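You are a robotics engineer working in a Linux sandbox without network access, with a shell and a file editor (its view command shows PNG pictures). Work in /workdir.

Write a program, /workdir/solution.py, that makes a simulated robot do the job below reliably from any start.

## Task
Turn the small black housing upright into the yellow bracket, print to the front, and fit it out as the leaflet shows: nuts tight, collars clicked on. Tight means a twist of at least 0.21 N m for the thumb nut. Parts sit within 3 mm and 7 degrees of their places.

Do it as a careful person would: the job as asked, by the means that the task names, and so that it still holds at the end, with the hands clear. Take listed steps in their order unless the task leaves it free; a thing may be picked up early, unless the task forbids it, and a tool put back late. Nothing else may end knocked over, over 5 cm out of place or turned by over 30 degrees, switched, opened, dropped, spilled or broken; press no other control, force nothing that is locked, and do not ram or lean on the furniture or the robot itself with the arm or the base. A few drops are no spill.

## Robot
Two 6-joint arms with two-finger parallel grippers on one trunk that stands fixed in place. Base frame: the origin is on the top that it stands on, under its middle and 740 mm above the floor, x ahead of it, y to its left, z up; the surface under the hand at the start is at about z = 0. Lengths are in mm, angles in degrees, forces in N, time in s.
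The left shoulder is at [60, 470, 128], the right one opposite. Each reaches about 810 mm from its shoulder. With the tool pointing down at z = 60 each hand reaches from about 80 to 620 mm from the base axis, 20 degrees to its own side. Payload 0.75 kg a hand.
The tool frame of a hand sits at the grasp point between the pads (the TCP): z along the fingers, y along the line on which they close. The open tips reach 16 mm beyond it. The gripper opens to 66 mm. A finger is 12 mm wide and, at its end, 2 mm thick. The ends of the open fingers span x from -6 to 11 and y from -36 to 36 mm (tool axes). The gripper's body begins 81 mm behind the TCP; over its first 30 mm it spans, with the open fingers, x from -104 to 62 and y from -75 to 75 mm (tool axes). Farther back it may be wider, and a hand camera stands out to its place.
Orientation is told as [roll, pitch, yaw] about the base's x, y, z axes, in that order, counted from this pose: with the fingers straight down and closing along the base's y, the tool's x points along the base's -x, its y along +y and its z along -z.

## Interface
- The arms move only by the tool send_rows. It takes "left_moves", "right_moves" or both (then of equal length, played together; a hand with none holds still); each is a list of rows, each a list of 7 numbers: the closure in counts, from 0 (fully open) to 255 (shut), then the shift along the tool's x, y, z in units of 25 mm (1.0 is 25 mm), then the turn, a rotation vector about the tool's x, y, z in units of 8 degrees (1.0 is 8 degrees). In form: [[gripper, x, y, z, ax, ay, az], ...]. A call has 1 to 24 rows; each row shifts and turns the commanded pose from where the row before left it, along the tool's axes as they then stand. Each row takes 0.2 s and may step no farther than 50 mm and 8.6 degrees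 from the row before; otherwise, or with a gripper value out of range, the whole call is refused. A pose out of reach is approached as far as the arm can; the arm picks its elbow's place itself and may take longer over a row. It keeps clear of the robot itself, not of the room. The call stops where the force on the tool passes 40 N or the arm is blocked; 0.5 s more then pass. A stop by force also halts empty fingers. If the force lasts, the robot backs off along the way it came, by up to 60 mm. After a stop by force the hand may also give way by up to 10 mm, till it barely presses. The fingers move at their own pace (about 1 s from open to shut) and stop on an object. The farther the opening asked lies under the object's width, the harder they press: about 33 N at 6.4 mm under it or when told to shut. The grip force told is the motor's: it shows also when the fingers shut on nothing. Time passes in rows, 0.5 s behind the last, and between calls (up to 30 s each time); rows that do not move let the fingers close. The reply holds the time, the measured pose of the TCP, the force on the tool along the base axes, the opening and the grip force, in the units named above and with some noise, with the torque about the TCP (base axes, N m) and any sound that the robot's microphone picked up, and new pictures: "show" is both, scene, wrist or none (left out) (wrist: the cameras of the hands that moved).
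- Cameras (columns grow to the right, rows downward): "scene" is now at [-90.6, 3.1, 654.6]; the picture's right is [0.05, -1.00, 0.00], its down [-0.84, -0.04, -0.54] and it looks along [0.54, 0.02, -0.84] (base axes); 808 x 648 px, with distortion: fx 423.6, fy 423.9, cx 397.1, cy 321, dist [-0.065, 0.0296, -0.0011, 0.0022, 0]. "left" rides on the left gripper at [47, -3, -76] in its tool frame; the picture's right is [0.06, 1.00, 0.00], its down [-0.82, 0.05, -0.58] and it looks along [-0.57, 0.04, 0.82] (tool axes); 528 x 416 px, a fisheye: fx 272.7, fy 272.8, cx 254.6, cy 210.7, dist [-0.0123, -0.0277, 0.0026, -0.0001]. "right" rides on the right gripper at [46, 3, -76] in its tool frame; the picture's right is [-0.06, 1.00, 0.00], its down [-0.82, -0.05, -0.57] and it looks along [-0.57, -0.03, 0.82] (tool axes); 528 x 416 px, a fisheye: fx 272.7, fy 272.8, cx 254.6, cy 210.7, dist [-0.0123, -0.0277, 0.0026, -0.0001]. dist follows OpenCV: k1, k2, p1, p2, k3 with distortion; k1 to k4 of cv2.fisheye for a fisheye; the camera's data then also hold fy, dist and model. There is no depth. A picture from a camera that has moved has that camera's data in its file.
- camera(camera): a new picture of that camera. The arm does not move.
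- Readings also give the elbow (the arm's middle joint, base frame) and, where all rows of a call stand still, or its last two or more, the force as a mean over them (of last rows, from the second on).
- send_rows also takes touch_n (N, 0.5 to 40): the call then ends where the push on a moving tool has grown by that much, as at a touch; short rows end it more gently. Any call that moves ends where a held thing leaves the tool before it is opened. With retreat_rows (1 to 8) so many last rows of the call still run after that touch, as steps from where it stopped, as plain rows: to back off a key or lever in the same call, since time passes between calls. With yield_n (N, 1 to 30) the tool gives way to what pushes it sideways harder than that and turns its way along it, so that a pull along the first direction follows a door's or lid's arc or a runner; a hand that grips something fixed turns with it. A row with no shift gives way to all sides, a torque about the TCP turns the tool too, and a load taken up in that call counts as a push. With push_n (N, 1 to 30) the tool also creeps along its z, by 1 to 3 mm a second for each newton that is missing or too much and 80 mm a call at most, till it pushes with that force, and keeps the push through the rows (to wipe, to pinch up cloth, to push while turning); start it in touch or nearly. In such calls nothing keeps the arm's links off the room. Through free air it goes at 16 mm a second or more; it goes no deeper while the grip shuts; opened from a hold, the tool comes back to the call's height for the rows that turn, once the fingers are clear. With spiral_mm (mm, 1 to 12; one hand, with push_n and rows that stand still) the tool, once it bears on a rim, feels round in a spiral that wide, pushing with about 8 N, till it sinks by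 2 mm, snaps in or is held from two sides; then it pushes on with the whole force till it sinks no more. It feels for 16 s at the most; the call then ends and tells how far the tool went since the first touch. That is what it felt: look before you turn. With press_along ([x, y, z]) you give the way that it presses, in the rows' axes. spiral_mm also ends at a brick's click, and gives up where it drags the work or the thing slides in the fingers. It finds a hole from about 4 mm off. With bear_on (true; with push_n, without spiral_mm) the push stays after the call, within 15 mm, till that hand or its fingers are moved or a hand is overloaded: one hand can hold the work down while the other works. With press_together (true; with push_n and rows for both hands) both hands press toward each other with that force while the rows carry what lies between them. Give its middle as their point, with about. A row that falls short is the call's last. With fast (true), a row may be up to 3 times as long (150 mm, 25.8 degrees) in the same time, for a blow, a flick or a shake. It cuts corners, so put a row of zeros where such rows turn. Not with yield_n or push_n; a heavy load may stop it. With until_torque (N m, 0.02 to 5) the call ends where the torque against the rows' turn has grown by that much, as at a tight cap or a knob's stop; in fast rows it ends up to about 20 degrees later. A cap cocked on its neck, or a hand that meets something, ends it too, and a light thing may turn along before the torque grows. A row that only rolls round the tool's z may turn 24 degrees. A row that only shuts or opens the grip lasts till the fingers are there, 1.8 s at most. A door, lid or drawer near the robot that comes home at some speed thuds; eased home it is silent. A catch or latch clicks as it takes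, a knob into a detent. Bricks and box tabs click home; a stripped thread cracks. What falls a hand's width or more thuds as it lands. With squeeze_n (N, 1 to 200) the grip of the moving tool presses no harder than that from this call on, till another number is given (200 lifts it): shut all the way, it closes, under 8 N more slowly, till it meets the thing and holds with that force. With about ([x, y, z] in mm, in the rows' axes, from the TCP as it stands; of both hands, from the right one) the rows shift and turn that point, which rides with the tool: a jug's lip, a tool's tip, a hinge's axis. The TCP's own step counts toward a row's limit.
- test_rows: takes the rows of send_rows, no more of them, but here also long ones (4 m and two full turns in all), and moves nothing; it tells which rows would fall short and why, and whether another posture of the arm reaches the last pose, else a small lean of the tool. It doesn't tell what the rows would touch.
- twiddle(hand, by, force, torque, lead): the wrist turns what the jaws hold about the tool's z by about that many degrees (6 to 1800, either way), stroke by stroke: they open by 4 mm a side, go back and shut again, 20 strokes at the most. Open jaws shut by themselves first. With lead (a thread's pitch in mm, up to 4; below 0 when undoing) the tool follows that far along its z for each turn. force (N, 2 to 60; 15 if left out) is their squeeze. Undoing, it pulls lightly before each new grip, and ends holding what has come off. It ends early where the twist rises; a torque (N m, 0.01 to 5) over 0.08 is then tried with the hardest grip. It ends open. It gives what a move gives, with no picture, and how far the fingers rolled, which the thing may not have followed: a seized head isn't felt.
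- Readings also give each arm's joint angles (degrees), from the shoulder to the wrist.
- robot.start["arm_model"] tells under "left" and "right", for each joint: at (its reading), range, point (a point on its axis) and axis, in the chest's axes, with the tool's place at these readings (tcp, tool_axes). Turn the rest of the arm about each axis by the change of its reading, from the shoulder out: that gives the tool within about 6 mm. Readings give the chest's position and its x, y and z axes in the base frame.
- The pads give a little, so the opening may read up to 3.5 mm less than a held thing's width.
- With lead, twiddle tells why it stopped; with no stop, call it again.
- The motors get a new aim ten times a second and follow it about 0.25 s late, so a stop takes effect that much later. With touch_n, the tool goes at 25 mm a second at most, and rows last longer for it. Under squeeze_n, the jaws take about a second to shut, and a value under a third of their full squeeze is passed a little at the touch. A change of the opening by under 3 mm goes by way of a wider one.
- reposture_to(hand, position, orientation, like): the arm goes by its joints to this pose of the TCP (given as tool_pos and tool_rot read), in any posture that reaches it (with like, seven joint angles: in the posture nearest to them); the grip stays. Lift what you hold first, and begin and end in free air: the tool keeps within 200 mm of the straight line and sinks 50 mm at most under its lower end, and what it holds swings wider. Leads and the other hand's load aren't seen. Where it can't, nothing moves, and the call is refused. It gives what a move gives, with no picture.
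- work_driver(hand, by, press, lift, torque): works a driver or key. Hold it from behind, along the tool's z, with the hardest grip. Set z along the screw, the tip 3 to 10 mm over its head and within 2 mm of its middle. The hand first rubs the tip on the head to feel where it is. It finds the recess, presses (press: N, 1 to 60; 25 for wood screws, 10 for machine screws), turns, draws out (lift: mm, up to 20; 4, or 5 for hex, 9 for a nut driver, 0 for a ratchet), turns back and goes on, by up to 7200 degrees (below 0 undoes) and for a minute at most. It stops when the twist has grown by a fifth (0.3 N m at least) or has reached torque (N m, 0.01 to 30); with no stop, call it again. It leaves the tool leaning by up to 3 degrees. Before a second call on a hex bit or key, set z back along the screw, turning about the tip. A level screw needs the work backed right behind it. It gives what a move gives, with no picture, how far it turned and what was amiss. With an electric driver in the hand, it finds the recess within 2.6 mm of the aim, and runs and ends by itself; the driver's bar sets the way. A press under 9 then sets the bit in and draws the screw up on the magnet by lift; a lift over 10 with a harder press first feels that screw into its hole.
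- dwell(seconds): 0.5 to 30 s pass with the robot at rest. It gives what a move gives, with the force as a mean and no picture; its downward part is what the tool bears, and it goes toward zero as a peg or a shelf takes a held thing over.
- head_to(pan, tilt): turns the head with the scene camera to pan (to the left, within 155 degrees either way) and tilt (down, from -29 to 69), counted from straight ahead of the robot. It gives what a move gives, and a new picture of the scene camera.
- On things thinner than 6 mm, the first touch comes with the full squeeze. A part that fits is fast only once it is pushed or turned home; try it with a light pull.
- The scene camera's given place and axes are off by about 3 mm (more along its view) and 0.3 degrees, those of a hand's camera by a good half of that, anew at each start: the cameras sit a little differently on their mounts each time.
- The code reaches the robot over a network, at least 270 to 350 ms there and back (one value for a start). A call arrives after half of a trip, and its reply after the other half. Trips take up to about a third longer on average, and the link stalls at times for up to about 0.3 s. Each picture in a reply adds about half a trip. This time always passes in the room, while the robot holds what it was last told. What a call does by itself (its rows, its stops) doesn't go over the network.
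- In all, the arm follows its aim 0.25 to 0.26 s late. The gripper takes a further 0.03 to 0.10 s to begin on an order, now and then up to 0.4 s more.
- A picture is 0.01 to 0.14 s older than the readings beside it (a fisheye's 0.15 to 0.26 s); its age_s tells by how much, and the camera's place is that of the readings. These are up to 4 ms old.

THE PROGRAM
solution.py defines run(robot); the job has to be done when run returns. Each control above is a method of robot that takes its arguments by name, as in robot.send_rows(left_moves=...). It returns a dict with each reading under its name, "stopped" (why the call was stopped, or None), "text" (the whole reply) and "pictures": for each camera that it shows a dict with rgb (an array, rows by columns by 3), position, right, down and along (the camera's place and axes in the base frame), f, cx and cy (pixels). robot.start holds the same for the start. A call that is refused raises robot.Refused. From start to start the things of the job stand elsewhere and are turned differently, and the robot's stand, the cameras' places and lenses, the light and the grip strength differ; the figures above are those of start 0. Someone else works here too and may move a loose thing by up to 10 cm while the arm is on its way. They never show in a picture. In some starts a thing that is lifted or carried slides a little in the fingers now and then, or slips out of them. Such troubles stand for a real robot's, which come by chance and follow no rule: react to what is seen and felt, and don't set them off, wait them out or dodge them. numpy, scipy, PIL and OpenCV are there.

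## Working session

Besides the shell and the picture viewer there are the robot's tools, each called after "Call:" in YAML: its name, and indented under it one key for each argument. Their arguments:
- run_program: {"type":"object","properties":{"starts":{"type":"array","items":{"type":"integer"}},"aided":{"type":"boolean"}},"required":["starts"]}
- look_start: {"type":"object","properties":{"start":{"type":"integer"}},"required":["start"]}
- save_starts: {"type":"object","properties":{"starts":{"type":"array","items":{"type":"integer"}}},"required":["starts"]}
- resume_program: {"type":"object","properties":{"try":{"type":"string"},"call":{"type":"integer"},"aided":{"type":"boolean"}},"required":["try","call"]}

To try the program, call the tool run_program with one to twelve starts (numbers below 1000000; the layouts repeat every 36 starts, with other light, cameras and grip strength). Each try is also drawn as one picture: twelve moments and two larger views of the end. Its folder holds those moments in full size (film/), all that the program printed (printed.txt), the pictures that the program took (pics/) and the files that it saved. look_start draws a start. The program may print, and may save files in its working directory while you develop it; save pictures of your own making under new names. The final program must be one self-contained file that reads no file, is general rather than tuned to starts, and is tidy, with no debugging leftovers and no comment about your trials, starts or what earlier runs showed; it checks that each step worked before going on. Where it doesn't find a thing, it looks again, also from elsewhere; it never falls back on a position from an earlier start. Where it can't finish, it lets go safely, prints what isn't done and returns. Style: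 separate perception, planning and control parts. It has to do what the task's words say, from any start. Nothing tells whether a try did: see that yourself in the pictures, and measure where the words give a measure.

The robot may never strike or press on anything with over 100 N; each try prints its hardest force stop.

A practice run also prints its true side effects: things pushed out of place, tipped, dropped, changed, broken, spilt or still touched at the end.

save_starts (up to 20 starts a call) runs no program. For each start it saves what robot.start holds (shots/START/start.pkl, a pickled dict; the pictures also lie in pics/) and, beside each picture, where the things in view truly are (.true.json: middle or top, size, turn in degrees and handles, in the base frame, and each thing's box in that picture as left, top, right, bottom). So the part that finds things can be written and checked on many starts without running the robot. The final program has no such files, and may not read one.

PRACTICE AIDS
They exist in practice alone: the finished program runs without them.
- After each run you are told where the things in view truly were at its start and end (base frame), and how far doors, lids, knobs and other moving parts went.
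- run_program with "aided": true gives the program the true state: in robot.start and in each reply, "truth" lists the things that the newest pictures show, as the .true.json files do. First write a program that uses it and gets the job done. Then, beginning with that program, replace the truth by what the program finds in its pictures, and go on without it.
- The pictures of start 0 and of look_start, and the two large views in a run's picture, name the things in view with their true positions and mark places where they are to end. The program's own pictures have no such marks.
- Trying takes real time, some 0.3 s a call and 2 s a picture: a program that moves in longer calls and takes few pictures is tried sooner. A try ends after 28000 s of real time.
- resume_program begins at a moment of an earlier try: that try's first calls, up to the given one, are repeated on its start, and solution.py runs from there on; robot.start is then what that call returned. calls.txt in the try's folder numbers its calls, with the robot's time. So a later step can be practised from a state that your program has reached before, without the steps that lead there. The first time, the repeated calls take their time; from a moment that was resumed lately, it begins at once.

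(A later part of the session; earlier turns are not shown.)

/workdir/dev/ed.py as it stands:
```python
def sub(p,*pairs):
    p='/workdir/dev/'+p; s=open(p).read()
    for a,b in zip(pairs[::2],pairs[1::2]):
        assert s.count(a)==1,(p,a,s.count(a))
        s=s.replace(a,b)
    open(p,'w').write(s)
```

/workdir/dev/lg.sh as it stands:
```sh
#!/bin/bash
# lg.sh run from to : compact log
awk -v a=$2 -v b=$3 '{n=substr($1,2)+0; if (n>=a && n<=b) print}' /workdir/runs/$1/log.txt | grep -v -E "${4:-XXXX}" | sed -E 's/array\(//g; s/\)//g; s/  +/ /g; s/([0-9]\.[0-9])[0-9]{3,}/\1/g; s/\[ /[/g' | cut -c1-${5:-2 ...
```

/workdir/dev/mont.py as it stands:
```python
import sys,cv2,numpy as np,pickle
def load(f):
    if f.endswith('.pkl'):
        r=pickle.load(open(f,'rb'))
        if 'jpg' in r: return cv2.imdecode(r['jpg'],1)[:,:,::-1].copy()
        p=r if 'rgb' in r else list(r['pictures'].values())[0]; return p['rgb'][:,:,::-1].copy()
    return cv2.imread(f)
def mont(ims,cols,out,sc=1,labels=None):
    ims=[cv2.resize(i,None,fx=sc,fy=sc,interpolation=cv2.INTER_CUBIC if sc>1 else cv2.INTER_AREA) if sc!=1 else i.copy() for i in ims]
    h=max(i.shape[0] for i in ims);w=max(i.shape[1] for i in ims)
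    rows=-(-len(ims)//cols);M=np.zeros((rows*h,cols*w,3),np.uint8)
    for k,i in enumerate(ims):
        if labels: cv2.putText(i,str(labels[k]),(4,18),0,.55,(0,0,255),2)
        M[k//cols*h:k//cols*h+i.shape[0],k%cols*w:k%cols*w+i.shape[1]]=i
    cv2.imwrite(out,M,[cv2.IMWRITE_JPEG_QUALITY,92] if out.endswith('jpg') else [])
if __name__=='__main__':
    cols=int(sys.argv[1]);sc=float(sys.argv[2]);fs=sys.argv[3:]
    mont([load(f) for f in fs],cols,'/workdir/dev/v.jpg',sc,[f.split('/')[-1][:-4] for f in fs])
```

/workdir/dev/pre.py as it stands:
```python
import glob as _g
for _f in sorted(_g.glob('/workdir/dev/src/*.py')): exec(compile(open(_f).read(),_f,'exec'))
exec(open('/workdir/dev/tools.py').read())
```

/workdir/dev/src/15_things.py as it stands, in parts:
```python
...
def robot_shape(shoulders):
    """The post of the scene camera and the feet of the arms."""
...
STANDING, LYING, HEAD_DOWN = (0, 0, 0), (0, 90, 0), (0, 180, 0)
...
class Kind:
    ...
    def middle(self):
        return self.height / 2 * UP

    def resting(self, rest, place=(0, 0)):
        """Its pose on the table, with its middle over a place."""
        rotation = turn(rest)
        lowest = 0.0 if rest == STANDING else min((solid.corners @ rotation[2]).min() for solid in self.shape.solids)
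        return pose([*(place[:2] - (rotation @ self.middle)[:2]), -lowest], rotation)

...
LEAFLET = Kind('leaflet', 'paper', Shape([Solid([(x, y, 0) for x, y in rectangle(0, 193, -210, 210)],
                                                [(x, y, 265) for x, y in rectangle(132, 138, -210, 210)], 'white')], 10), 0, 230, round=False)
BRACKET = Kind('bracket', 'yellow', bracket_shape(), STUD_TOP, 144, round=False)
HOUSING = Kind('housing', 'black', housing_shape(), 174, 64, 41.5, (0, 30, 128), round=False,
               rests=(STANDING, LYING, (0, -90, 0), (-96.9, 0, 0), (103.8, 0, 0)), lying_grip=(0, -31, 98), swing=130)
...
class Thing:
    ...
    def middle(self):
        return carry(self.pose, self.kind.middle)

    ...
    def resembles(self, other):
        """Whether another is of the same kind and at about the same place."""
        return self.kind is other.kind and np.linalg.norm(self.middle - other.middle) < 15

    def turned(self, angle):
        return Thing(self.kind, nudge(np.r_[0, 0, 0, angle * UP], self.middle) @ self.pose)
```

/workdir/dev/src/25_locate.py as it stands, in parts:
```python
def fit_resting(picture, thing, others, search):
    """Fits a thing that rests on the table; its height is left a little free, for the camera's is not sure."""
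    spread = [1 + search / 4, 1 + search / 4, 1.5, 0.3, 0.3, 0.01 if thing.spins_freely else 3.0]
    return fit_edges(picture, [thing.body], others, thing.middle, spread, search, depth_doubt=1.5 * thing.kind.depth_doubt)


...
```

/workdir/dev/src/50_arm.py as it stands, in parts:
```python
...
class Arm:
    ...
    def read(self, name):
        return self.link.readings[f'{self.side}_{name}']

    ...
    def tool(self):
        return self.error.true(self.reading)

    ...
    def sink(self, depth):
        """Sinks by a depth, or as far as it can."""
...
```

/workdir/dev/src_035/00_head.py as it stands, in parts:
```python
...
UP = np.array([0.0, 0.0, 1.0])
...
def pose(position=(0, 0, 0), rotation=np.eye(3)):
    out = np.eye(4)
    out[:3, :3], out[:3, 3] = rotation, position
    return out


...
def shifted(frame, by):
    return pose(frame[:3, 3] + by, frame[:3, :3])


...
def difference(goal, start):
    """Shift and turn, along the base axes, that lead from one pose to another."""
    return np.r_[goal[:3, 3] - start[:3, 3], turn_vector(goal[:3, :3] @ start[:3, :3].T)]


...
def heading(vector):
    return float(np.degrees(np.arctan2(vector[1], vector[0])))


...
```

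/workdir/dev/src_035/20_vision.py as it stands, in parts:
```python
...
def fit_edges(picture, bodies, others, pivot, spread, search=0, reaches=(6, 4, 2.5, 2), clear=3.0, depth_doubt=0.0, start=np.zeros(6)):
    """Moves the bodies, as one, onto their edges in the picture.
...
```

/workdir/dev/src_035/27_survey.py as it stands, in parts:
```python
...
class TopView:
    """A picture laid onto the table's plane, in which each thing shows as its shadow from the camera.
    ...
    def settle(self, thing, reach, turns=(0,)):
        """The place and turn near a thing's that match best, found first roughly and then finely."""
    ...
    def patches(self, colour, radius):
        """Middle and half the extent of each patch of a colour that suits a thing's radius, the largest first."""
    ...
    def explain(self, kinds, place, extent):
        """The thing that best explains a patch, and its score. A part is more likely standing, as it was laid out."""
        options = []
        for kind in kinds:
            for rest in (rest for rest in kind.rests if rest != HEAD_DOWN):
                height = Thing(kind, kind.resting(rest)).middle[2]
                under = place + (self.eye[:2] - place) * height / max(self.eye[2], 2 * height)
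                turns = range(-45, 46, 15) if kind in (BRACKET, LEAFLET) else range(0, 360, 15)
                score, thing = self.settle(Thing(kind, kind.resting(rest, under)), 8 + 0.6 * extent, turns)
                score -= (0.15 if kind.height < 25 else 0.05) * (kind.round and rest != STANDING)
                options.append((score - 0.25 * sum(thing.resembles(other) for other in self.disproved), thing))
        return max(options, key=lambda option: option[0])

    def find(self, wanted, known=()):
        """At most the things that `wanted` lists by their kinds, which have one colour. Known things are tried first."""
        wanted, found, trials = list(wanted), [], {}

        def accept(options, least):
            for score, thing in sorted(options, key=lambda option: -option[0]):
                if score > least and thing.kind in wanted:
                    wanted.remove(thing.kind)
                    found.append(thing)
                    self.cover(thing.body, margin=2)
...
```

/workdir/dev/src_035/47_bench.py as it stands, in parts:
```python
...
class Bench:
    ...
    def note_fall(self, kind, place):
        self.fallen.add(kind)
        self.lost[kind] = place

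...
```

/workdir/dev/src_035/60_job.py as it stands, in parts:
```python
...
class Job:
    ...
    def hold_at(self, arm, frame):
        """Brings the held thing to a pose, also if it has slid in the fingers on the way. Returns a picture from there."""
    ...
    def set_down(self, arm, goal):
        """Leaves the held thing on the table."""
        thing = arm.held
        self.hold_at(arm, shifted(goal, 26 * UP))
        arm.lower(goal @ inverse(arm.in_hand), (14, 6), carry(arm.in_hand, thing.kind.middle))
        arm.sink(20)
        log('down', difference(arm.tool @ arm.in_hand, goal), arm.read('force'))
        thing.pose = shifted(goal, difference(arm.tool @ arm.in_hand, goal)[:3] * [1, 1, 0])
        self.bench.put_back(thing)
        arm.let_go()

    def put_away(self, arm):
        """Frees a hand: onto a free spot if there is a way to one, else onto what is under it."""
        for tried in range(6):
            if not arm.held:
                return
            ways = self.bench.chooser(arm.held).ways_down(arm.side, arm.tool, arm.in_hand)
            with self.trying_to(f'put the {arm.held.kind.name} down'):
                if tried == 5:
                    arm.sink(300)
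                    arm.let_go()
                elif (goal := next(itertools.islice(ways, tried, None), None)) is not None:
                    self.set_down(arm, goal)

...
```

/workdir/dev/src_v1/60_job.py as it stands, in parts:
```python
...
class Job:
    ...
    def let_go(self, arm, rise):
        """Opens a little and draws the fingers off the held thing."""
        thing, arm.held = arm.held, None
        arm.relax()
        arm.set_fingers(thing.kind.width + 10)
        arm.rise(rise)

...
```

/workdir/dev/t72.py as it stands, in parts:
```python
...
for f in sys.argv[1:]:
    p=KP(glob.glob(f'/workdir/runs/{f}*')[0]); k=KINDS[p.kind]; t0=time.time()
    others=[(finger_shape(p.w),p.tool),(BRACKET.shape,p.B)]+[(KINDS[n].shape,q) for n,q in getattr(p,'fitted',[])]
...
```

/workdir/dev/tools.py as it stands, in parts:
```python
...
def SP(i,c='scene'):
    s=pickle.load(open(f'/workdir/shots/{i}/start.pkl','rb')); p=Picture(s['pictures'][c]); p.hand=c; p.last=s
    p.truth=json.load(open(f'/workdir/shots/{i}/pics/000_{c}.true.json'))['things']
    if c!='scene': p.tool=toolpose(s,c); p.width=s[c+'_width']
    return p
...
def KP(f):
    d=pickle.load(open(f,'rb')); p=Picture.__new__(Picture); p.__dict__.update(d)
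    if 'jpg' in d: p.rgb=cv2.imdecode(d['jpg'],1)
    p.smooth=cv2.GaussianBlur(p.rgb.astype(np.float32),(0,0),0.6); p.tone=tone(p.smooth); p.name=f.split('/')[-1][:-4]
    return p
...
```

```bash
cd /workdir/runs; for d in 03[2-5]*; do awk -v d=$d '$2=="TASK"{t=$0; sub(/.*TASK /,"",t); sub(/ t [0-9].*/,"",t)} $2=="load" && $3<0.42 {print d, $1, t, $3}' $d/log.txt; done | paste - - - | head -40; cd ../dev; cat t47.py; cat t43.py; python3 t43.py 035_start128 69 72 90
```

```text
032_start92 [681] fit the short spout 0.38	034_start100 [46] fit the housing 0.2	034_start94 [589] fit the spring 0.39
035_start107 [97] fit the housing 0.39	035_start107 [120] fit the housing 0.07	035_start107 [123] fit the housing 0.14
035_start107 [127] fit the housing 0.17		
exec(open('pre.py').read())
def log(*a): pass
import time
def bench_of(st):
    s=pickle.load(open(f'/workdir/shots/{st}/start.pkl','rb'))
    b=Bench({h:Linkage(s['arm_model'][h],np.array(s['chest position'])) for h in('left','right')})
    p=SP(st); correct_scene_camera(p,[l.shoulder for l in b.linkages.values()]); b.take_in(p)
    b.loose=[t for t in map(truth_thing,p.truth) if t]
    return b
if __name__=='__main__':
    b=bench_of(26); h=b.parts(HOUSING)[0]
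    for pitch in (-48,48,-40,55):
        g=pointing(HOUSING.other_grip,0,pitch,TIP-5*UP)
        print(pitch,[round(Surroundings(b.linkages['left'],[(HOUSING.shape,pose([300,200,0]))],41.5+e).clearance(pose([300,200,0])@g,table=False),1) for e in(8,14,20)],
          [round(Surroundings(b.linkages['left'],[(HOUSING.shape,pose([300,200,0]))],41.5+e).clearance(pose([300,200,0])@pointing(HOUSING.grip,0,pitch),table=False),1) for e in(8,14,20)])
    for to in ((46,290),(0,290),(-20,260),(100,295),(150,320)):
        h.pose=shifted(h.pose,np.r_[to-h.middle[:2],0]); t0=time.time()
        th,pl=b.plan(b.steps[0]); print(to,[(t.side,carry(t.grasp,TIP),tool_angles(t.grasp),t.goal[:3,3],round(t.effort)) for t in pl],round(time.time()-t0), pl and b.opening_for(pl[0].side,h,h.pose@pl[0].grasp))
exec(open('pre.py').read())
KINDS={k.name:k for k in PARTS}
def ov(p,sc=1.2,box=None):
    own=[(finger_shape(p.w),p.tool)]; me=[(KINDS[p.kind].shape,p.thing)] if hasattr(p,'kind') else []
    fx=[(BRACKET.shape,p.B)]+[(KINDS[k].shape,f) for k,f in getattr(p,'fitted',[])]
    im=draw(p,([(me,own+fx)] if me else [])+[(fx,own+me)],sc=sc,gamma=.7,box=box)
    cv2.putText(im,p.name,(5,18),0,.6,(255,255,255),2); return im
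if __name__=='__main__':
    ims=[]
    for a in sys.argv[1:]:
        if '_' in a: run=a; continue
        p=KP(sorted(glob.glob(f'/workdir/runs/{run}/k{int(a):04d}*'))[0])
        ims.append(ov(p) if p.fisheye else cv2.resize(p.rgb[:,:,::-1],(634,499),interpolation=cv2.INTER_AREA))
    while len(ims)%3 and len(ims)>3: ims.append(0*ims[0])
    cv2.imwrite('v.jpg',np.vstack([np.hstack(ims[i:i+3]) for i in range(0,len(ims),3)]))
```

View /workdir/dev/v.jpg

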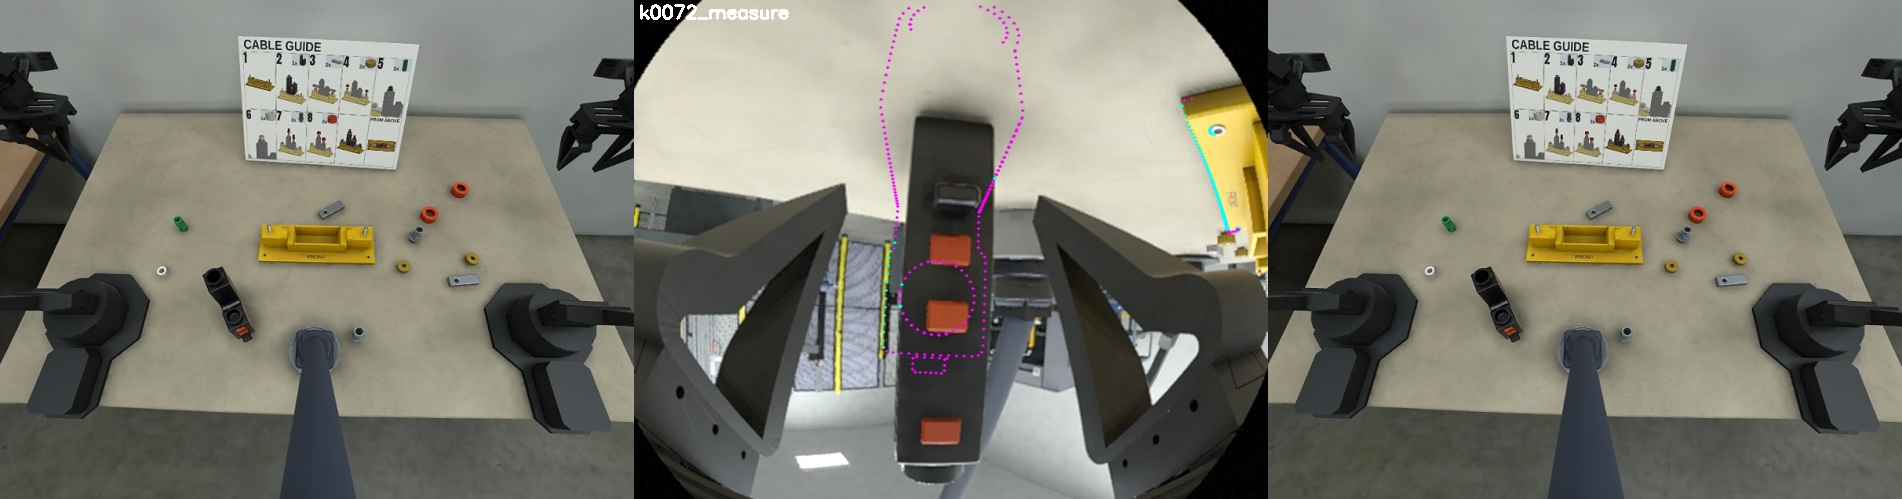

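```bash
cd /workdir/dev; cat tools.py | head -60; cat > t80.py <<'EOF'
exec(open('pre.py').read())
def log(*a): pass
import time
def cands(p, sh):
    view=TopView(p,[(robot_shape(sh),pose())]+([(BRACKET.shape,p.B)] if hasattr(p,'B') else []))
    for place,extent in view.patches('black',64)[:1]:
        place=np.array(place); out=[]
        for rest in HOUSING.rests:
            kind=HOUSING
            height = Thing(kind, kind.resting(rest)).middle[2]
            under = place + (view.eye[:2] - place) * height / max(view.eye[2], 2 * height)
            s,t=view.settle(Thing(kind, kind.resting(rest, under)), 8 + 0.6 * extent, range(0,360,15))
            s2,t2=view.settle(t.turned(180),30,range(-30,31,15))
            for s,t in((s,t),(s2,t2)):
                if s>0.6:
                    f=fit_edges(p,[t.body],[],t.middle,[4,4,1,.3,.3,3],search=4,reaches=(3,2.5,2,1.5))
                    out.append((rest,t.middle[:2].round(),round(heading(t.pose[:3,1 if rest==STANDING else 2])),round(s,2),round(f.score,2),f.count))
        for o in out: print('   ',*o)
for f in sys.argv[1:]:
    p=KP(glob.glob(f'/workdir/runs/{f}*')[0]); t0=time.time(); print(f)
    cands(p,[np.array([60,470,128.]),np.array([60,-470,128.])]); print(round(time.time()-t0,1))
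EOF
python3 t80.py 035_start128/k0069 035_start128/k0032; cd ../runs; grep -l "housing has slipped\|hold of the housing" 0[23]*/log.txt
```

```text
import glob,pickle,sys,json,time
sys.path.insert(0,'/workdir/dev')
from mont import mont
np.set_printoptions(suppress=True,precision=2,linewidth=170)
TOOL_DOWN=np.diag([-1.,1.,-1.])
def toolpose(l,h): return pose(l[h+'_tool_pos'],Rotation.from_euler('xyz',l[h+'_tool_rot'],degrees=True).as_matrix()@TOOL_DOWN)
def LP(run,i):
    r=pickle.load(open(glob.glob(f'/workdir/runs/{run}*/p{i:03d}*.pkl')[0],'rb')); h=list(r['pictures'])[0]
    p=Picture(r['pictures'][h]); p.hand=h; p.last=r['last']; p.truth=r.get('truth')
    if h!='scene': p.tool=toolpose(p.last,h); p.width=p.last[h+'_width']
    return p
def draw(pic,groups,sc=2,box=None,gamma=1):
    im=cv2.resize((255*(pic.rgb[:,:,::-1]/255.)**gamma).astype('uint8'),None,fx=sc,fy=sc,interpolation=cv2.INTER_CUBIC)
    for bodies,others,*kw in groups:
        o=visible_outline(pic,bodies,others,*kw)
        if len(o.points)==0: continue
        px=pic.project(o.points); off,q=nearest_edges(pic,px,o,2)
        for (u,v),a,b in zip(px,off,q):
            cv2.circle(im,(int(((u+.5)*sc-.5)*16),int(((v+.5)*sc-.5)*16)),14,(255,255,0) if abs(a)<1.2 and b>.25 else (255,0,255),-1,cv2.LINE_AA,4)
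    if box: im=im[int(box[1]*sc):int(box[3]*sc),int(box[0]*sc):int(box[2]*sc)]
    return im
from scipy.spatial import cKDTree
def calibrate(make,P,keys,views,rounds=(4,3,2,2),psig=3.0,clear=3.0,verbose=True):
    """views: dicts pic, frame, others, pivot, spread ; make(P,view)->Shape"""
    P={k:v+(.0137*np.sin(7.3*j+1) if k in keys else 0) for j,(k,v) in enumerate(P.items())}; P0=dict(P); nk=len(keys)
    for v in views: v.setdefault('step',np.zeros(6))
    for reach in rounds:
        cache={}; data=[]
        for v in views:
            key=v.get('key')
            if key not in cache:
                S=make(P,v); cache[key]=(S,[(make({**P,k:P[k]+1e-5},v).points-S.points)/1e-5 for k in keys],cKDTree(S.points))
            S,D,tree=cache[key]; pic=v['pic']; F=nudge(v['step'],v['pivot'])@v['frame']
            o=visible_outline(pic,[(S,F)],v['others'],clear)
            if len(o.points)<5: data.append(None); continue
            idx=tree.query(carry(inverse(F),o.points))[1]; px=pic.project(o.points); off,q=nearest_edges(pic,px,o,reach)
            Jp=np.stack([((pic.project(carry(F,S.points[idx]+.01*d[idx]))-px)/.01*o.normals).sum(1) for d in D],1)
            Jv=np.stack([((pic.project(carry(nudge(v['step']+.01*a,v['pivot'])@v['frame'],S.points[idx]))-px)/.01*o.normals).sum(1) for a in np.eye(6)],1)
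            data.append((Jp,Jv,off,q))
        n=nk+6*len(views); x=np.zeros(n)
        for width in np.geomspace(reach,.6,5):
            H=np.zeros((n,n)); g=np.zeros(n); H[:nk,:nk]=np.eye(nk)/psig**2; g[:nk]=[(P0[k]-P[k])/psig**2 for k in keys]
            for j,(v,d) in enumerate(zip(views,data)):
                s=nk+6*j+np.arange(6); pr=np.asarray(v['spread'],float)**-2.; H[s,s]+=pr; g[s]-=pr*v['step']
                if d is None: continue
                Jp,Jv,off,q=d; I=np.r_[np.arange(nk),s]; J=np.c_[Jp,Jv]; r=off-J@x[I]; w=q/(1+(r/width)**2)**2*min(1,100/len(r))/width**2
                H[np.ix_(I,I)]+=J.T@(w[:,None]*J); g[I]+=J.T@(w*off); v['score']=np.mean((np.abs(r)<1.2)*np.minimum(1,2*q)); v['rms']=np.median(np.abs(r))
            x=np.linalg.solve(H,g)
        for k,d in zip(keys,x): P[k]+=d
        for j,v in enumerate(views): v['step']=v['step']+x[nk+6*j:][:6]
    sd=np.sqrt(np.diag(np.linalg.inv(H)))
    if verbose: print({k:round(float(P[k]),2) for k in P}); print('sd',dict(zip(keys,[round(float(s),2) for s in sd])))
    return P
def SP(i,c='scene'):
    s=pickle.load(open(f'/workdir/shots/{i}/start.pkl','rb')); p=Picture(s['pictures'][c]); p.hand=c; p.last=s
    p.truth=json.load(open(f'/workdir/shots/{i}/pics/000_{c}.true.json'))['things']
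    if c!='scene': p.tool=toolpose(s,c); p.width=s[c+'_width']
    return p
BR=[(300,50),(200,0),(300,-50),(250,0),(150,0),(300,50),(150,50),(250,0),(300,50),(250,0),(300,50),(300,-50),(150,50),(300,50),(150,50),(250,50),(250,0),(250,100),(250,50),(150,0),(250,0),(250,-50),(300,50),(300,50),(250,0),(300,50),(150,0),(250,100),(250,0),(200,0),(300,50),(250,100),(200,50),(200,0),(250,0),(200,-50)]
def KP(f):
035_start128/k0069
    (0, 0, 0) [ 93. 178.] -149 0.74 0.36 323
    (0, 0, 0) [ 69. 160.] 30 0.85 0.77 337
    (-96.9, 0, 0) [102. 184.] 33 0.83 0.51 194
    (-96.9, 0, 0) [ 74. 167.] -149 0.77 0.35 279
    (103.8, 0, 0) [ 89. 174.] 34 0.76 0.3 222
    (103.8, 0, 0) [ 81. 170.] -147 0.77 0.4 212
3.3
035_start128/k0032
    (0, 0, 0) [220. 207.] -44 0.75 0.17 339
    (0, 0, 0) [230. 192.] 170 0.7 0.16 366
    (0, 90, 0) [276. 217.] -4 0.94 0.87 373
    (0, 90, 0) [220. 223.] 177 0.7 0.35 405
    (0, -90, 0) [271. 241.] 29 0.73 0.25 217
    (0, -90, 0) [226. 222.] 174 0.71 0.22 307
    (-96.9, 0, 0) [270. 221.] 3 0.7 0.27 202
    (-96.9, 0, 0) [233. 225.] 160 0.63 0.19 333
    (103.8, 0, 0) [238. 221.] 3 0.76 0.37 295
    (103.8, 0, 0) [228. 220.] 171 0.68 0.28 242
4.0
020_start0/log.txt
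028_start79/log.txt
031_start110/log.txt
035_start107/log.txt
035_start128/log.txt
```

```bash
cd /workdir/dev; cat > /tmp/e.py <<'EOF'
from ed import sub
sub('src/27_survey.py',
'''        """The thing that best explains a patch, and its score. A part is more likely standing, as it was laid out."""
        options = []
        for kind in kinds:
            for rest in (rest for rest in kind.rests if rest != HEAD_DOWN):
                height = Thing(kind, kind.resting(rest)).middle[2]
                under = place + (self.eye[:2] - place) * height / max(self.eye[2], 2 * height)
                turns = range(-45, 46, 15) if kind in (BRACKET, LEAFLET) else range(0, 360, 15)
                score, thing = self.settle(Thing(kind, kind.resting(rest, under)), 8 + 0.6 * extent, turns)
                score -= (0.15 if kind.height < 25 else 0.05) * (kind.round and rest != STANDING)
                options.append((score - 0.25 * sum(thing.resembles(other) for other in self.disproved), thing))
        return max(options, key=lambda option: option[0])
''',
'''        """The thing that best explains a patch, and its score.

        A part is more likely standing, as it was laid out. The housing casts the same shadow in several poses, so its edges count too.
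        """
        options = []
        for kind in kinds:
            for rest in (rest for rest in kind.rests if rest != HEAD_DOWN):
                height = Thing(kind, kind.resting(rest)).middle[2]
                under = place + (self.eye[:2] - place) * height / max(self.eye[2], 2 * height)
                turns = range(-45, 46, 15) if kind in (BRACKET, LEAFLET) else range(0, 360, 15)
                trials = [self.settle(Thing(kind, kind.resting(rest, under)), 8 + 0.6 * extent, turns)]
                if kind is HOUSING:
                    trials.append(self.settle(trials[0][1].turned(180), 30, range(-30, 31, 15)))
                for score, thing in trials:
                    score -= (0.15 if kind.height < 25 else 0.05) * (kind.round and rest != STANDING)
                    score -= 0.25 * sum(thing.resembles(other) for other in self.disproved)
                    edges = fit_resting(self.picture, thing, [], 4).score if kind is HOUSING and score > 0.55 else 0.0
                    log('      housing', rest, round(score, 2), round(edges, 2)) if kind is HOUSING else 0
                    options.append((score + 0.6 * edges, score, thing))
        return max(options, key=lambda option: option[0])[1:]
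''')
EOF
PYTHONPATH=. python3 /tmp/e.py; cat > t81.py <<'EOF'
exec(open('pre.py').read())
LL=[]
def log(*a):
    if 'housing' in str(a[0]) and a[3]: LL.append(round(a[2]+.6*a[3],2))
sh=[np.array([60,470,128.]),np.array([60,-470,128.])]
for f in sys.argv[1:]:
    t0=time.time(); LL.clear()
    if '/' in f: p=KP(glob.glob(f'/workdir/runs/{f}*')[0]); tr=None
    else: p=SP(int(f)); tr=[t for t in map(truth_thing,p.truth) if t and t.kind is HOUSING]
    view=TopView(p,[(robot_shape(sh),pose())])
    r=view.find([HOUSING])
    print(f,r and r[0].middle.round(), r and tr and difference(r[0].pose,tr[0].pose).round(),sorted(LL)[::-1][:3],round(time.time()-t0,1))
EOF
python3 t81.py 035_start128/k0069 035_start128/k0076 $(seq 0 2 35) > /tmp/a.txt & python3 t81.py $(seq 136 155) > /tmp/b.txt; wait; cat /tmp/a.txt /tmp/b.txt
```

```text
035_start128/k0069 [ 69. 160.  87.] None [1.31, 1.14, 1.02] 6.1
035_start128/k0076 [ 69. 160.  87.] None [1.32, 1.13, 1.02] 5.3
0 [346. 331.  19.] [-2. -2. -0.  0. -0.  0.] [1.43, 0.93, 0.92] 4.2
2 [368. 194.  19.] [ 1. -3. -0.  0.  0.  1.] [1.46, 0.96, 0.9] 4.1
4 [ 96. 258.  19.] [ 4.  6. -0.  0.  0. -1.] [1.34, 0.92, 0.87] 4.5
6 [196. 307.  19.] [ 2.  3. -0. -0.  0.  1.] [1.37, 0.95, 0.9] 4.4
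8 [374. 297.  19.] [ 3.  1. -0.  0. -0.  1.] [1.42, 0.95, 0.91] 4.6
10 [374. 306.  19.] [-3.  1. -0. -0.  0.  2.] [1.39, 0.92, 0.9] 4.1
12 [ 84. 295.  19.] [-2.  5. -0.  0. -0.  1.] [1.27, 0.92, 0.86] 3.5
14 [206. 314.  19.] [ 5.  2. -0.  0. -0.  0.] [1.41, 0.99, 0.91] 4.1
16 [132. 254.  19.] [-0.  5. -0. -0.  0. -1.] [1.36, 0.92, 0.88] 4.8
18 [189. 320.  19.] [ 0.  5. -0.  0. -0. -0.] [1.41, 0.95, 0.87] 4.7
20 [274. 220.  19.] [-2.  1. -0.  0. -0.  0.] [1.45, 0.97, 0.88] 4.5
22 [305. 302.  19.] [ 5.  1. -0. -0. -0. -0.] [1.41, 0.96, 0.92] 5.0
24 [261. 241.  19.] [ 6. -0. -0. -0.  0.  1.] [1.43, 0.98, 0.91] 4.7
26 [112. 274.  19.] [ 4.  0. -0.  0.  0.  1.] [1.42, 0.94, 0.88] 4.4
28 [215. 240.  19.] [ 1.  7. -0. -0. -0. -0.] [1.4, 0.98, 0.91] 4.3
30 [251. 308.  19.] [ 6. -9. -0.  0. -0.  1.] [1.3, 0.99, 0.95] 4.1
32 [258. 283.  19.] [ 3.  7. -0.  0. -0.  0.] [1.4, 0.97, 0.9] 4.7
34 [153. 253.  19.] [ 3.  5. -0.  0.  0.  0.] [1.38, 0.92, 0.85] 3.5
136 [223. 237.  19.] [ 9.  5. -0. -0. -0. -0.] [1.4, 0.96, 0.9] 4.4
137 [215. 277.  19.] [ 4. -7. -0.  0. -0. -0.] [1.38, 0.93, 0.89] 4.1
138 [248. 315.  19.] [ 4. -1. -0.  0. -0. -1.] [1.29, 0.98, 0.93] 4.2
139 [254. 332.  19.] [-3. -2. -0.  0.  0.  0.] [1.45, 0.98, 0.97] 4.1
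140 [256. 277.  19.] [ 1.  1. -0.  0. -0.  0.] [1.42, 0.98, 0.9] 3.8
141 [270. 237.  19.] [ 2. -4. -0.  0. -0. -0.] [1.42, 0.98, 0.93] 3.9
142 [152. 246.  19.] [ 2. -2. -0.  0.  0.  0.] [1.42, 0.95, 0.92] 4.4
143 [231. 214.  19.] [ 5. -1. -0. -0. -0.  1.] [1.46, 0.97, 0.93] 4.4
144 [341. 333.  19.] [-6.  1. -0.  0. -0.  0.] [1.41, 0.93, 0.93] 4.2
145 [163. 275.  19.] [-1.  1. -0.  0.  0.  1.] [1.39, 0.91, 0.89] 4.3
146 [365. 198.  19.] [-1. -0. -0.  0.  0.  1.] [1.43, 0.96, 0.92] 4.2
147 [246. 251.  19.] [-0. -2. -0.  0. -0.  1.] [1.41, 0.96, 0.91] 4.3
148 [ 91. 253.  19.] [-1. -0. -0.  0. -0.  0.] [1.35, 0.93, 0.87] 4.5
149 [337. 327.  19.] [ 1. -4. -0. -0.  0.  1.] [1.47, 0.97, 0.96] 5.0
150 [198. 307.  19.] [ 4.  6. -0.  0.  0. -1.] [1.43, 0.96, 0.9] 4.5
151 [178. 268.  19.] [ 4.  4. -0.  0. -0. -1.] [1.33, 0.94, 0.91] 4.1
152 [378. 298.  19.] [ 7.  1. -0.  0. -0.  1.] [1.34, 0.96, 0.93] 4.5
153 [355. 228.  19.] [-4. -5. -0. -0. -0.  1.] [1.4, 0.95, 0.91] 4.6
154 [377. 296.  19.] [-0. -6. -0. -0.  0.  1.] [1.38, 0.94, 0.9] 4.8
155 [274. 190.  19.] [ 3.  2. -0.  0.  0.  0.] [1.37, 1.01, 0.93] 3.7
```

```bash
cd /workdir/dev; cat > /tmp/e.py <<'EOF'
from ed import sub
sub('src/60_job.py',
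'''        self.hold_at(arm, shifted(goal, 26 * UP))
''','''        self.hold_at(arm, shifted(goal, (46 if thing.kind.swing else 26) * UP))
''',
'''                    arm.sink(300)
                    arm.let_go()
''','''                    arm.sink(300)
                    self.bench.note_fall(arm.held.kind, arm.tool[:3, 3])
                    arm.let_go()
''')
EOF
PYTHONPATH=. python3 /tmp/e.py; grep -n "TASK fit the tall collar" ../runs/035_start128/log.txt; ./lg.sh 035_start128 690 900 'lower|patch|edges|silh' 150 | awk '/TASK fit the tall collar/{f=1} f' | grep -v "feel [1-9]" | head -120
```

```text
620:[671] TASK fit the tall collar t 1374.8 cpu 275
```

```bash
cd /workdir/dev; ./lg.sh 035_start128 671 900 'lower|patch|edges|silh|localise' 170 | grep -v "feel [1-9]" | head -120
```

```text
[671] in place 0.44 57 [-0.3 -0.2 0. 0.1 0.1 -0. ]
[671] confirm short collar True
[671] TASK fit the tall collar t 1374.8 cpu 275
[673] SURVEY collar[344. -281.] [515.5 -6. ]
[673] PLAN tall collar [344.3 -281.4 0. ] [('right', [30., 22., 0.], [252.6, 29.7, 174.1], 11]
[676] measure collar [-2.2 0.2 0.3 -0. -0. -0. ]
[681] closed 38.9 [0.8 -1.2 -0.8 -0.1 -0.3 -0.3]
[686] load 0.67 [-1.2 -0. 3.1] [0. -0.1 0. ]
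[686] seat 0.66 89 [1.2 -1.2 0.1 0. 0. 0. ]
[690] load 0.92 [-2.4 0. 1.5] [0.1 -12.3 0.1]
[690] seat 0.43 84 [1.9 -1. 0. 0. 0. 0. ]
[693] feel 0 [1.1 0.3 49.2] F [1.7, 5.3, 1.7]
[694] feel 0 [0.5 0.2 43.6] F [1.5, 6.2, 1.3]
[695] feel 0 [0.8 0.2 35.6] F [1.2, 5.5, 1.3]
[696] feel 0 [1.1 0.1 26.9] F [1.2, 4.8, 1.8]
[697] feel 0 [0.5 0.8 21.4] F [0.0, 4.1, 3.4]
[698] feel 0 [0.2 1.1 21.2] F [-1.2, 2.9, 6.4]
[700] feel 0 [0.2 0.8 20.9] F [-0.5, -1.0, 4.0]
[720] NOT IN tall collar
[724] load 0.84 [-0.8 0. 2. ] [-0. 0.7 0. ]
[727] load 0.7 [0. 0. 0.1] [0. -0.1 0. ]
[727] seat 0.82 85 [2.6 -0.4 0.1 0. -0. -0. ]
[731] load 0.69 [0. 0. 0.2] [0. 0.1 0. ]
[731] seat 0.53 92 [2.5 -0.5 0. 0. 0. -0. ]
[734] feel 0 [0.3 -0.1 47.1] F [-0.1, 0.8, 2.5]
[735] feel 0 [0.1 0.4 39.1] F [-0.4, -2.1, -0.2]
[736] feel 0 [0.6 0.9 30.3] F [0.6, 3.1, 9.8]
[737] feel 0 [-0.2 0.7 26.5] F [-1.0, 1.7, 14.3]
[738] feel 0 [-0.2 0.7 26.5] F [-1.9, -0.1, 17.2]
[755] NOT IN tall collar
[759] load 0.77 [-1.3 -0.1 2. ] [0.1 0.5 0. ]
[759] seat 0.81 83 [1.7 -0.2 0.1 0. 0. 0. ]
[763] load 0.73 [-1.3 -0.2 2. ] [0.1 0.4 0. ]
[763] seat 0.54 78 [2. -0. 0. 0. 0. -0.]
[766] feel 0 [0. 0.1 48.5] F [1.6, 7.1, 2.7]
[767] feel 0 [-0.4 -1.3 43.6] F [2.2, 8.0, 3.1]
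[768] feel 0 [-0.4 -1.2 37.5] F [1.3, 6.9, 2.9]
[769] feel 0 [0.5 -0.7 29.5] F [2.2, 6.5, 3.2]
[770] feel 0 [0.5 -1.2 27. ] F [1.4, 7.3, 4.4]
[791] NOT IN tall collar
[795] load 0.78 [-1.3 -0.1 2. ] [0.1 0.4 0. ]
[795] seat 0.91 82 [2.1 -0.3 -0. 0. -0. 0. ]
[799] load 0.77 [-1.3 -0.1 2. ] [0.1 0.5 0. ]
[799] seat 0.63 77 [1.9 -0.8 0. 0. 0. 0. ]
[802] feel 0 [-0.6 0.2 54.6] F [1.8, 7.8, 2.8]
[824] NOT IN tall collar
[829] load 0.84 [-1.2 -0.1 1.4] [0. -0.4 0. ]
[832] down [1.6 -2.3 4.1 -0.4 0. -0.2] [0.5, -0.8, 1.1]
[835] TROUBLE fit the tall collar it does not go in
[839] SURVEY collar[75. -165.] [515.5 -6. ]
[839] PLAN tall collar [74.6 -165.5 0.4] [('right', [30., 22., 0.], [252.6, 29.7, 174.1], 12]
[842] measure collar [-1.4 2.4 0.5 -0. -0. 0. ]
[847] closed 39.1 [-0.2 0.7 0.5 0.3 -0.3 -0.2]
[852] load 0.68 [-0.1 0.1 0.1] [-0. -0.2 -0. ]
[852] seat 0.87 92 [1.6 0. 0.1 -0. 0. 0. ]
[856] load 0.68 [0.1 0.1 0.2] [-0. 0.8 -0. ]
[856] seat 0.46 86 [1. 0.2 0.1 -0. -0. -0. ]
[859] feel 0 [-1.3 -0.4 45.1] F [0.9, 0.7, 1.3]
[860] feel 0 [-0.9 -0.2 35.6] F [0.4, -0.8, 0.3]
[861] feel 0 [-1.2 -0.4 24.3] F [0.3, 2.4, 1.8]
[862] feel 0 [-0.7 0.2 12.3] F [0.1, 2.2, 3.1]
[863] ! heard: snap
[863] feel 0 [0.9 0.1 -0.3] F [3.1, 2.1, 2.6]
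[870] in place 0.82 34 [1.2 -0.2 -0.1 -0. 0. -0. ]
[870] confirm tall collar True
[873] END cpu 306
```

```bash
cd /workdir/dev; python3 t43.py 035_start128 686 690 724 731 799 856
```

```text
(no output)
```

View /workdir/dev/v.jpg

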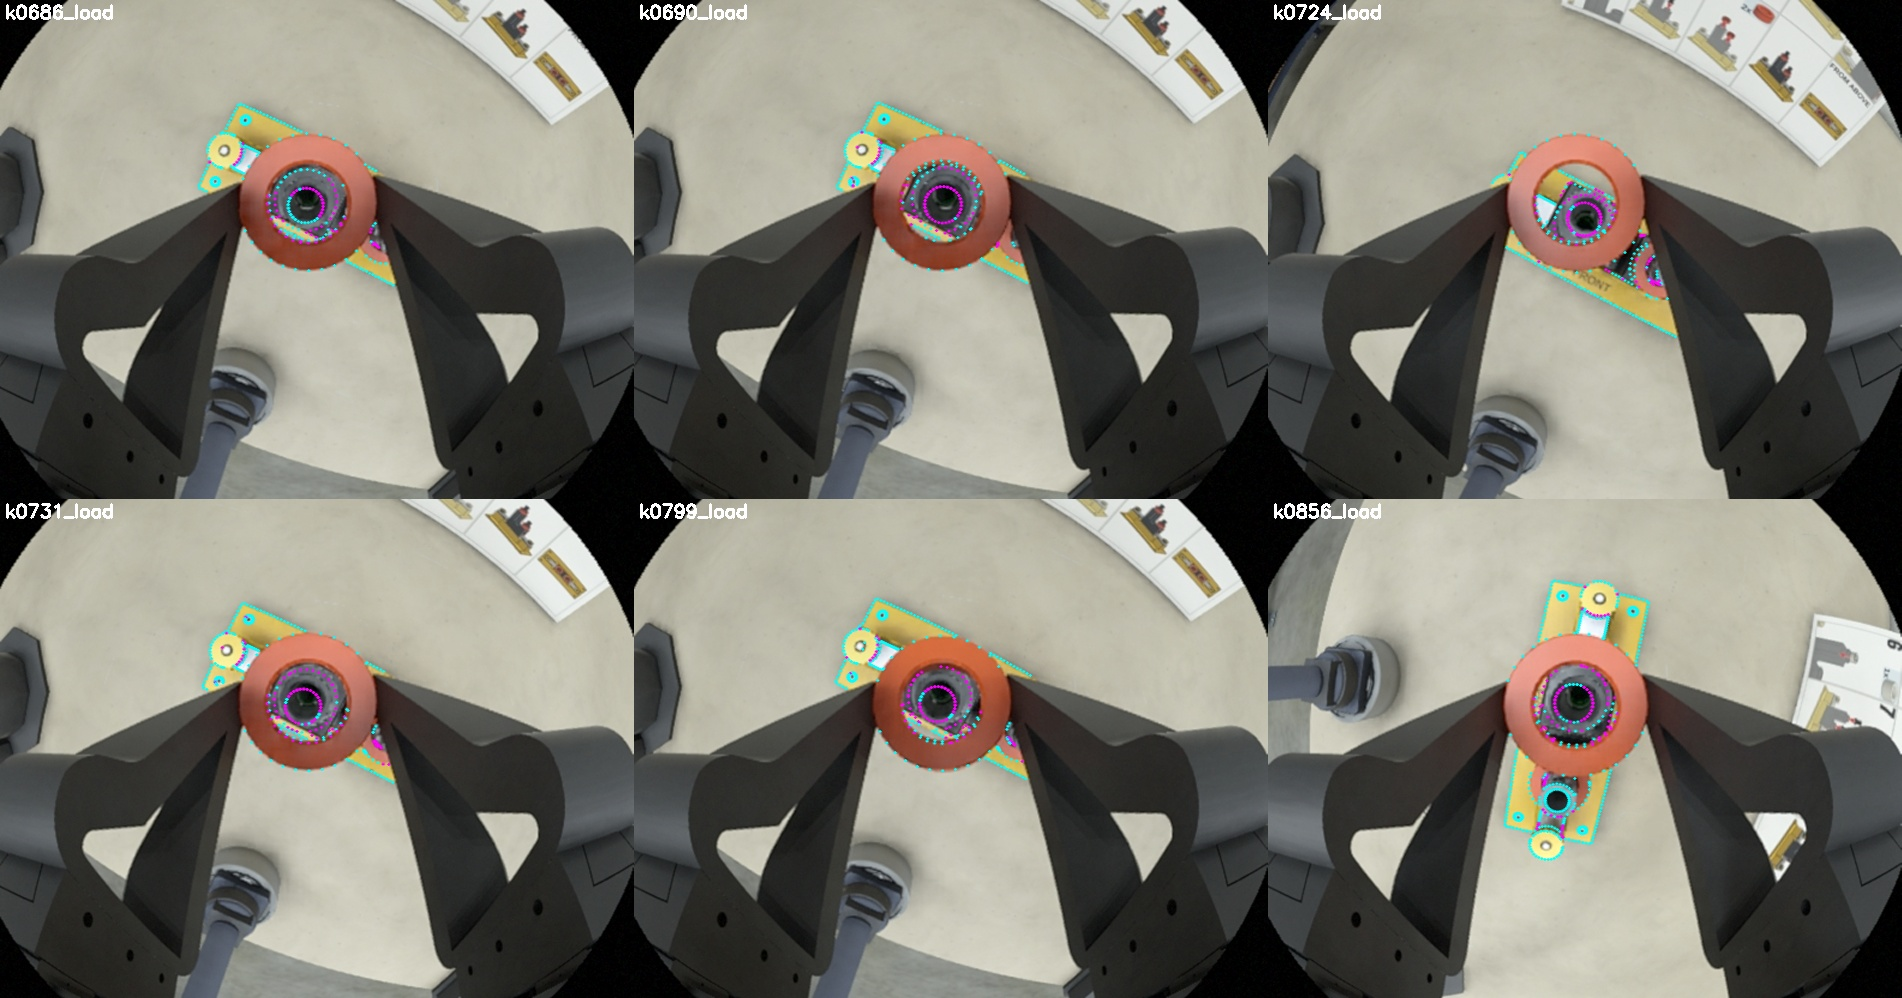

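```bash
cd /workdir/dev; cat src/10_shapes.py; sed -n 1,95p src/20_vision.py; grep -l Traceback ../runs/0[23]*/log.txt; python3 -c "import black" ; python3 -c "import pyflakes"; python3 -c "import pycodestyle"; python3 --version; cat src/*.py | grep -v "log(\|keep(" | awk '{n=length($0); if(n>120)a++; if(n>130)b++; if(n>140)c++} END{print a,b,c}'
```

```text
# Typical colours of the surfaces. Only their differences across an edge are used.
COLOURS = {
    'table': (175, 163, 138), 'shade': (80, 72, 56), 'hole': (12, 12, 12), 'finger': (26, 24, 22),
    'yellow': (190, 148, 18),
    'black': (48, 48, 50),
    'orange': (215, 70, 32), 'orange side': (140, 42, 18),
    'brass': (165, 138, 55), 'brass side': (120, 88, 25), 'thread': (55, 38, 12),
    'green': (50, 140, 65), 'green side': (28, 80, 34),
    'white': (235, 230, 222), 'white side': (165, 160, 148),
    'steel': (150, 150, 152), 'steel side': (105, 103, 98),
    'grey': (125, 127, 133), 'grey side': (66, 66, 66),
}
SURFACE = {name: index for index, name in enumerate(COLOURS)}


class Solid:
    """Convex body between two matching outlines; the faces that look along or against `face` have the colour `top`."""

    def __init__(self, lower, upper, top, side=None, face=UP):
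        lower, upper = np.asarray(lower, float), np.asarray(upper, float)
        self.corners = np.vstack([lower, upper])
        planes = np.unique(np.round(ConvexHull(self.corners).equations, 6), axis=0)
        self.normals, self.offsets = planes[:, :3], planes[:, 3]
        side = side or (top + ' side' if top + ' side' in SURFACE else top)
        self.surfaces = np.where(np.abs(self.normals @ face) > 0.6, SURFACE[top], SURFACE[side])
        self.edges = [(a, b) for ring in (lower, upper) for a, b in zip(ring, np.roll(ring, 1, 0))]
        self.edges += list(zip(lower, upper))
        self.centre = (self.corners.min(0) + self.corners.max(0)) / 2
        self.radius = np.linalg.norm(self.corners - self.centre, axis=1).max()

    def cast(self, origin, rays):
        """Indices of the rays that hit, with the distance and the surface met."""
        to_centre = self.centre - origin
        near = np.flatnonzero((rays @ to_centre) ** 2 > to_centre @ to_centre - self.radius ** 2)
        slope = rays[near] @ self.normals.T
        reach = -(self.normals @ origin + self.offsets) / np.where(np.abs(slope) < 1e-9, 1e-9, slope)
        entry = np.where(slope < -1e-9, reach, -np.inf)
        depth = entry.max(1)
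        hit = (depth > 0) & (depth < np.where(slope >= -1e-9, reach, np.inf).min(1))
        return near[hit], depth[hit], self.surfaces[entry[hit].argmax(1)]

    def distance(self, points):
        """A lower bound of the distance to points, negative inside."""
        return (points @ self.normals.T + self.offsets).max(1)


class Tube(Solid):
    """Upright cylinder with a bore through it."""

    def __init__(self, radius, bore, low, high, colour):
        outer, inner = ([np.array([(x, y, z) for x, y in arc(0, 0, r)]) for z in (low, high)]
                        for r in (radius, bore / np.cos(np.pi / 32)))
        super().__init__(*outer, colour)
        self.bore, self.ends, self.wall = bore, (low, high), SURFACE[colour + ' side']
        self.edges += [(a, b) for ring in inner for a, b in zip(ring, np.roll(ring, 1, 0))]

    def cast(self, origin, rays):
        index, depth, surface = super().cast(origin, rays)
        entry, across = origin + depth[:, None] * rays[index], rays[index, :2]
        a, b, c = (across ** 2).sum(1) + 1e-12, (entry[:, :2] * across).sum(1), (entry[:, :2] ** 2).sum(1) - self.bore ** 2
        run = (c < 0) * (np.sqrt(np.abs(b * b - a * c)) - b) / a
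        height = entry[:, 2] + run * rays[index, 2]
        hit = (c >= 0) | (self.ends[0] < height) & (height < self.ends[1])
        return index[hit], (depth + run)[hit], np.where(c < 0, self.wall, surface)[hit]


class Shape:
    """Union of solids, with sample points along their edges; the true edges may lie `rough` off these."""

    def __init__(self, solids, spacing, rough=0.0):
        self.solids, self.rough = solids, rough
        points, tangents = [], []
        for a, b in (edge for solid in solids for edge in solid.edges):
            length = np.linalg.norm(b - a)
            if length > 0.3:
                count = max(1, round(length / spacing))
                points.append(a + np.outer((np.arange(count) + 0.5) / count, b - a))
                tangents.append(np.tile((b - a) / length, (count, 1)))
        self.points, self.tangents = np.vstack(points), np.vstack(tangents)

    def around(self, middle, radius):
        """The same shape with only the sample points near a place."""
        part, near = copy.copy(self), np.linalg.norm(self.points - middle, axis=1) < radius
        part.points, part.tangents = self.points[near], self.tangents[near]
        return part


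def prism(outline, low, high, top, side=None):
    return Solid([(x, y, low) for x, y in outline], [(x, y, high) for x, y in outline], top, side)


def rectangle(x0, x1, y0, y1):
    return [(x0, y0), (x1, y0), (x1, y1), (x0, y1)]


def arc(x, y, radius, start=0, end=360, count=32):
    angles = np.radians(np.linspace(start, end, count, endpoint=end - start < 360))
    return list(zip(x + radius * np.cos(angles), y + radius * np.sin(angles)))


def rounded(x0, x1, y0, y1, radius):
    corners = rectangle(x0 + radius, x1 - radius, y0 + radius, y1 - radius)
    return [point for n, (x, y) in enumerate(corners) for point in arc(x, y, radius, 180 + 90 * n, 270 + 90 * n, 3)]


def cylinder(radius, low, high, top, side=None, y=0.0, x=0.0):
    return prism(arc(x, y, radius, count=32 if radius > 6 else 16), low, high, top, side)


def spot(radius, height, colour, y=0.0, x=0.0):
    """A round mark on a top face, such as the mouth of a hole."""
    return cylinder(radius, height - 0.1, height + radius * 0.002 + 0.02 / radius, colour, colour, y, x)


def slab(outline, front, back, top, side=None):
    """Prism along x with an outline in y and z."""
    return Solid([(front, y, z) for y, z in outline], [(back, y, z) for y, z in outline], top, side, (-1, 0, 0))


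# ======================================================================================
# Perception
# ======================================================================================

def tone(rgb):
    """Brightness, redness and yellowness."""
    r, g, b = np.moveaxis(np.asarray(rgb, np.float32), -1, 0)
    total = (r + g + b + 30) / 3
    return np.stack([total / 300, (r - g) / total, (0.3 * r + 0.7 * g - b) / total], -1)


PAINT = np.array(list(COLOURS.values()), float)
SHINY = [SURFACE['steel'], SURFACE['steel side'], SURFACE['brass']]


class Picture:
    """A camera picture with its lens and its pose."""

    def __init__(self, data):
        self.rgb = np.asarray(data['rgb'])
        left, _, right = np.linalg.svd(np.column_stack([data['right'], data['down'], data['along']]))
        self.pose = pose(data['position'], left @ right)
        self.focal = np.array([data['f'], data.get('fy', data['f'])])
        self.middle = np.array([data['cx'], data['cy']])
        self.k = np.r_[data.get('dist', ()), np.zeros(5)]
        self.fisheye = data.get('model') == 'fisheye'
        self.smooth = cv2.GaussianBlur(self.rgb.astype(np.float32), (0, 0), 0.6)
        self.tone = tone(self.smooth)

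    def project(self, points):
        local = carry(inverse(self.pose), points)
        k = self.k
        if self.fisheye:
            off_axis = np.hypot(local[..., 0], local[..., 1]) + 1e-9
            angle = np.minimum(np.arctan2(off_axis, local[..., 2]), 1.5)
            return local[..., :2] * (angle * self._bulge(angle) / off_axis)[..., None] * self.focal + self.middle
        return self._distort(local[..., :2] / np.maximum(local[..., 2:], 1.0)) * self.focal + self.middle

    def _bulge(self, angle):
        return np.polyval([*self.k[3::-1], 1.0], angle ** 2)

    def _distort(self, flat):
        k1, k2, p1, p2, k3 = self.k[:5]
        x, y = flat[..., 0], flat[..., 1]
        r2 = x * x + y * y
        gain = 1 + r2 * (k1 + r2 * (k2 + r2 * k3))
        return np.stack([x * gain + 2 * p1 * x * y + p2 * (r2 + 2 * x * x),
                         y * gain + p1 * (r2 + 2 * y * y) + 2 * p2 * x * y], -1)

    def rays(self, pixels):
        seen = (np.asarray(pixels, float) - self.middle) / self.focal
        if self.fisheye:
            radius = np.linalg.norm(seen, axis=-1, keepdims=True) + 1e-9
            angle = radius
            for _ in range(12):
                angle = np.minimum(radius / self._bulge(angle), 1.5)
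            local = np.concatenate([seen / radius * np.sin(angle), np.cos(angle)], -1)
        else:
            flat = seen
            for _ in range(8):
                flat = flat + seen - self._distort(flat)
            local = unit(np.concatenate([flat, np.ones_like(flat[..., :1])], -1))
        return local @ self.pose[:3, :3].T

    def on_plane(self, pixels, height):
        rays, eye = self.rays(pixels), self.pose[:3, 3]
        return eye + rays * ((height - eye[2]) / rays[..., 2:])

    def shows(self, pixels, margin=4):
        height, width = self.rgb.shape[:2]
        inside = np.all((pixels > margin) & (pixels < np.array([width, height]) - 1 - margin), -1)
        if self.fisheye:
            inside &= np.linalg.norm((pixels - self.middle) / self.focal, axis=-1) < 0.92
        return inside

    @staticmethod
    def sample(image, pixels):
        grid = np.asarray(pixels, np.float32)
        return cv2.remap(image, grid[..., 0], grid[..., 1], cv2.INTER_LINEAR, borderMode=cv2.BORDER_REPLICATE)


def surfaces_met(eye, rays, bodies):
    """The surface that each ray meets first, and the index of its body (-1 for the table)."""
    depth = np.full(len(rays), np.inf)
    surface = np.full(len(rays), SURFACE['table'])
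    owner = np.full(len(rays), -1)
    for number, (shape, frame) in enumerate(bodies):
        origin, local = carry(inverse(frame), eye), rays @ frame[:3, :3]
        for solid in shape.solids:
            index, distance, met = solid.cast(origin, local)
            nearer = distance < depth[index]
            index = index[nearer]
            depth[index], surface[index], owner[index] = distance[nearer], met[nearer], number
    return surface, owner

../runs/020_start0/log.txt
../runs/020_start11/log.txt
../runs/020_start2/log.txt
../runs/021_start16/log.txt
../runs/021_start19/log.txt
../runs/021_start5/log.txt
../runs/026_start74/log.txt
Python 3.13.15
78 24 7Traceback (most recent call last):
  File "<string>", line 1, in <module>
    import black
ModuleNotFoundError: No module named 'black'
Traceback (most recent call last):
  File "<string>", line 1, in <module>
    import pyflakes
ModuleNotFoundError: No module named 'pyflakes'
Traceback (most recent call last):
  File "<string>", line 1, in <module>
    import pycodestyle
ModuleNotFoundError: No module named 'pycodestyle'
```

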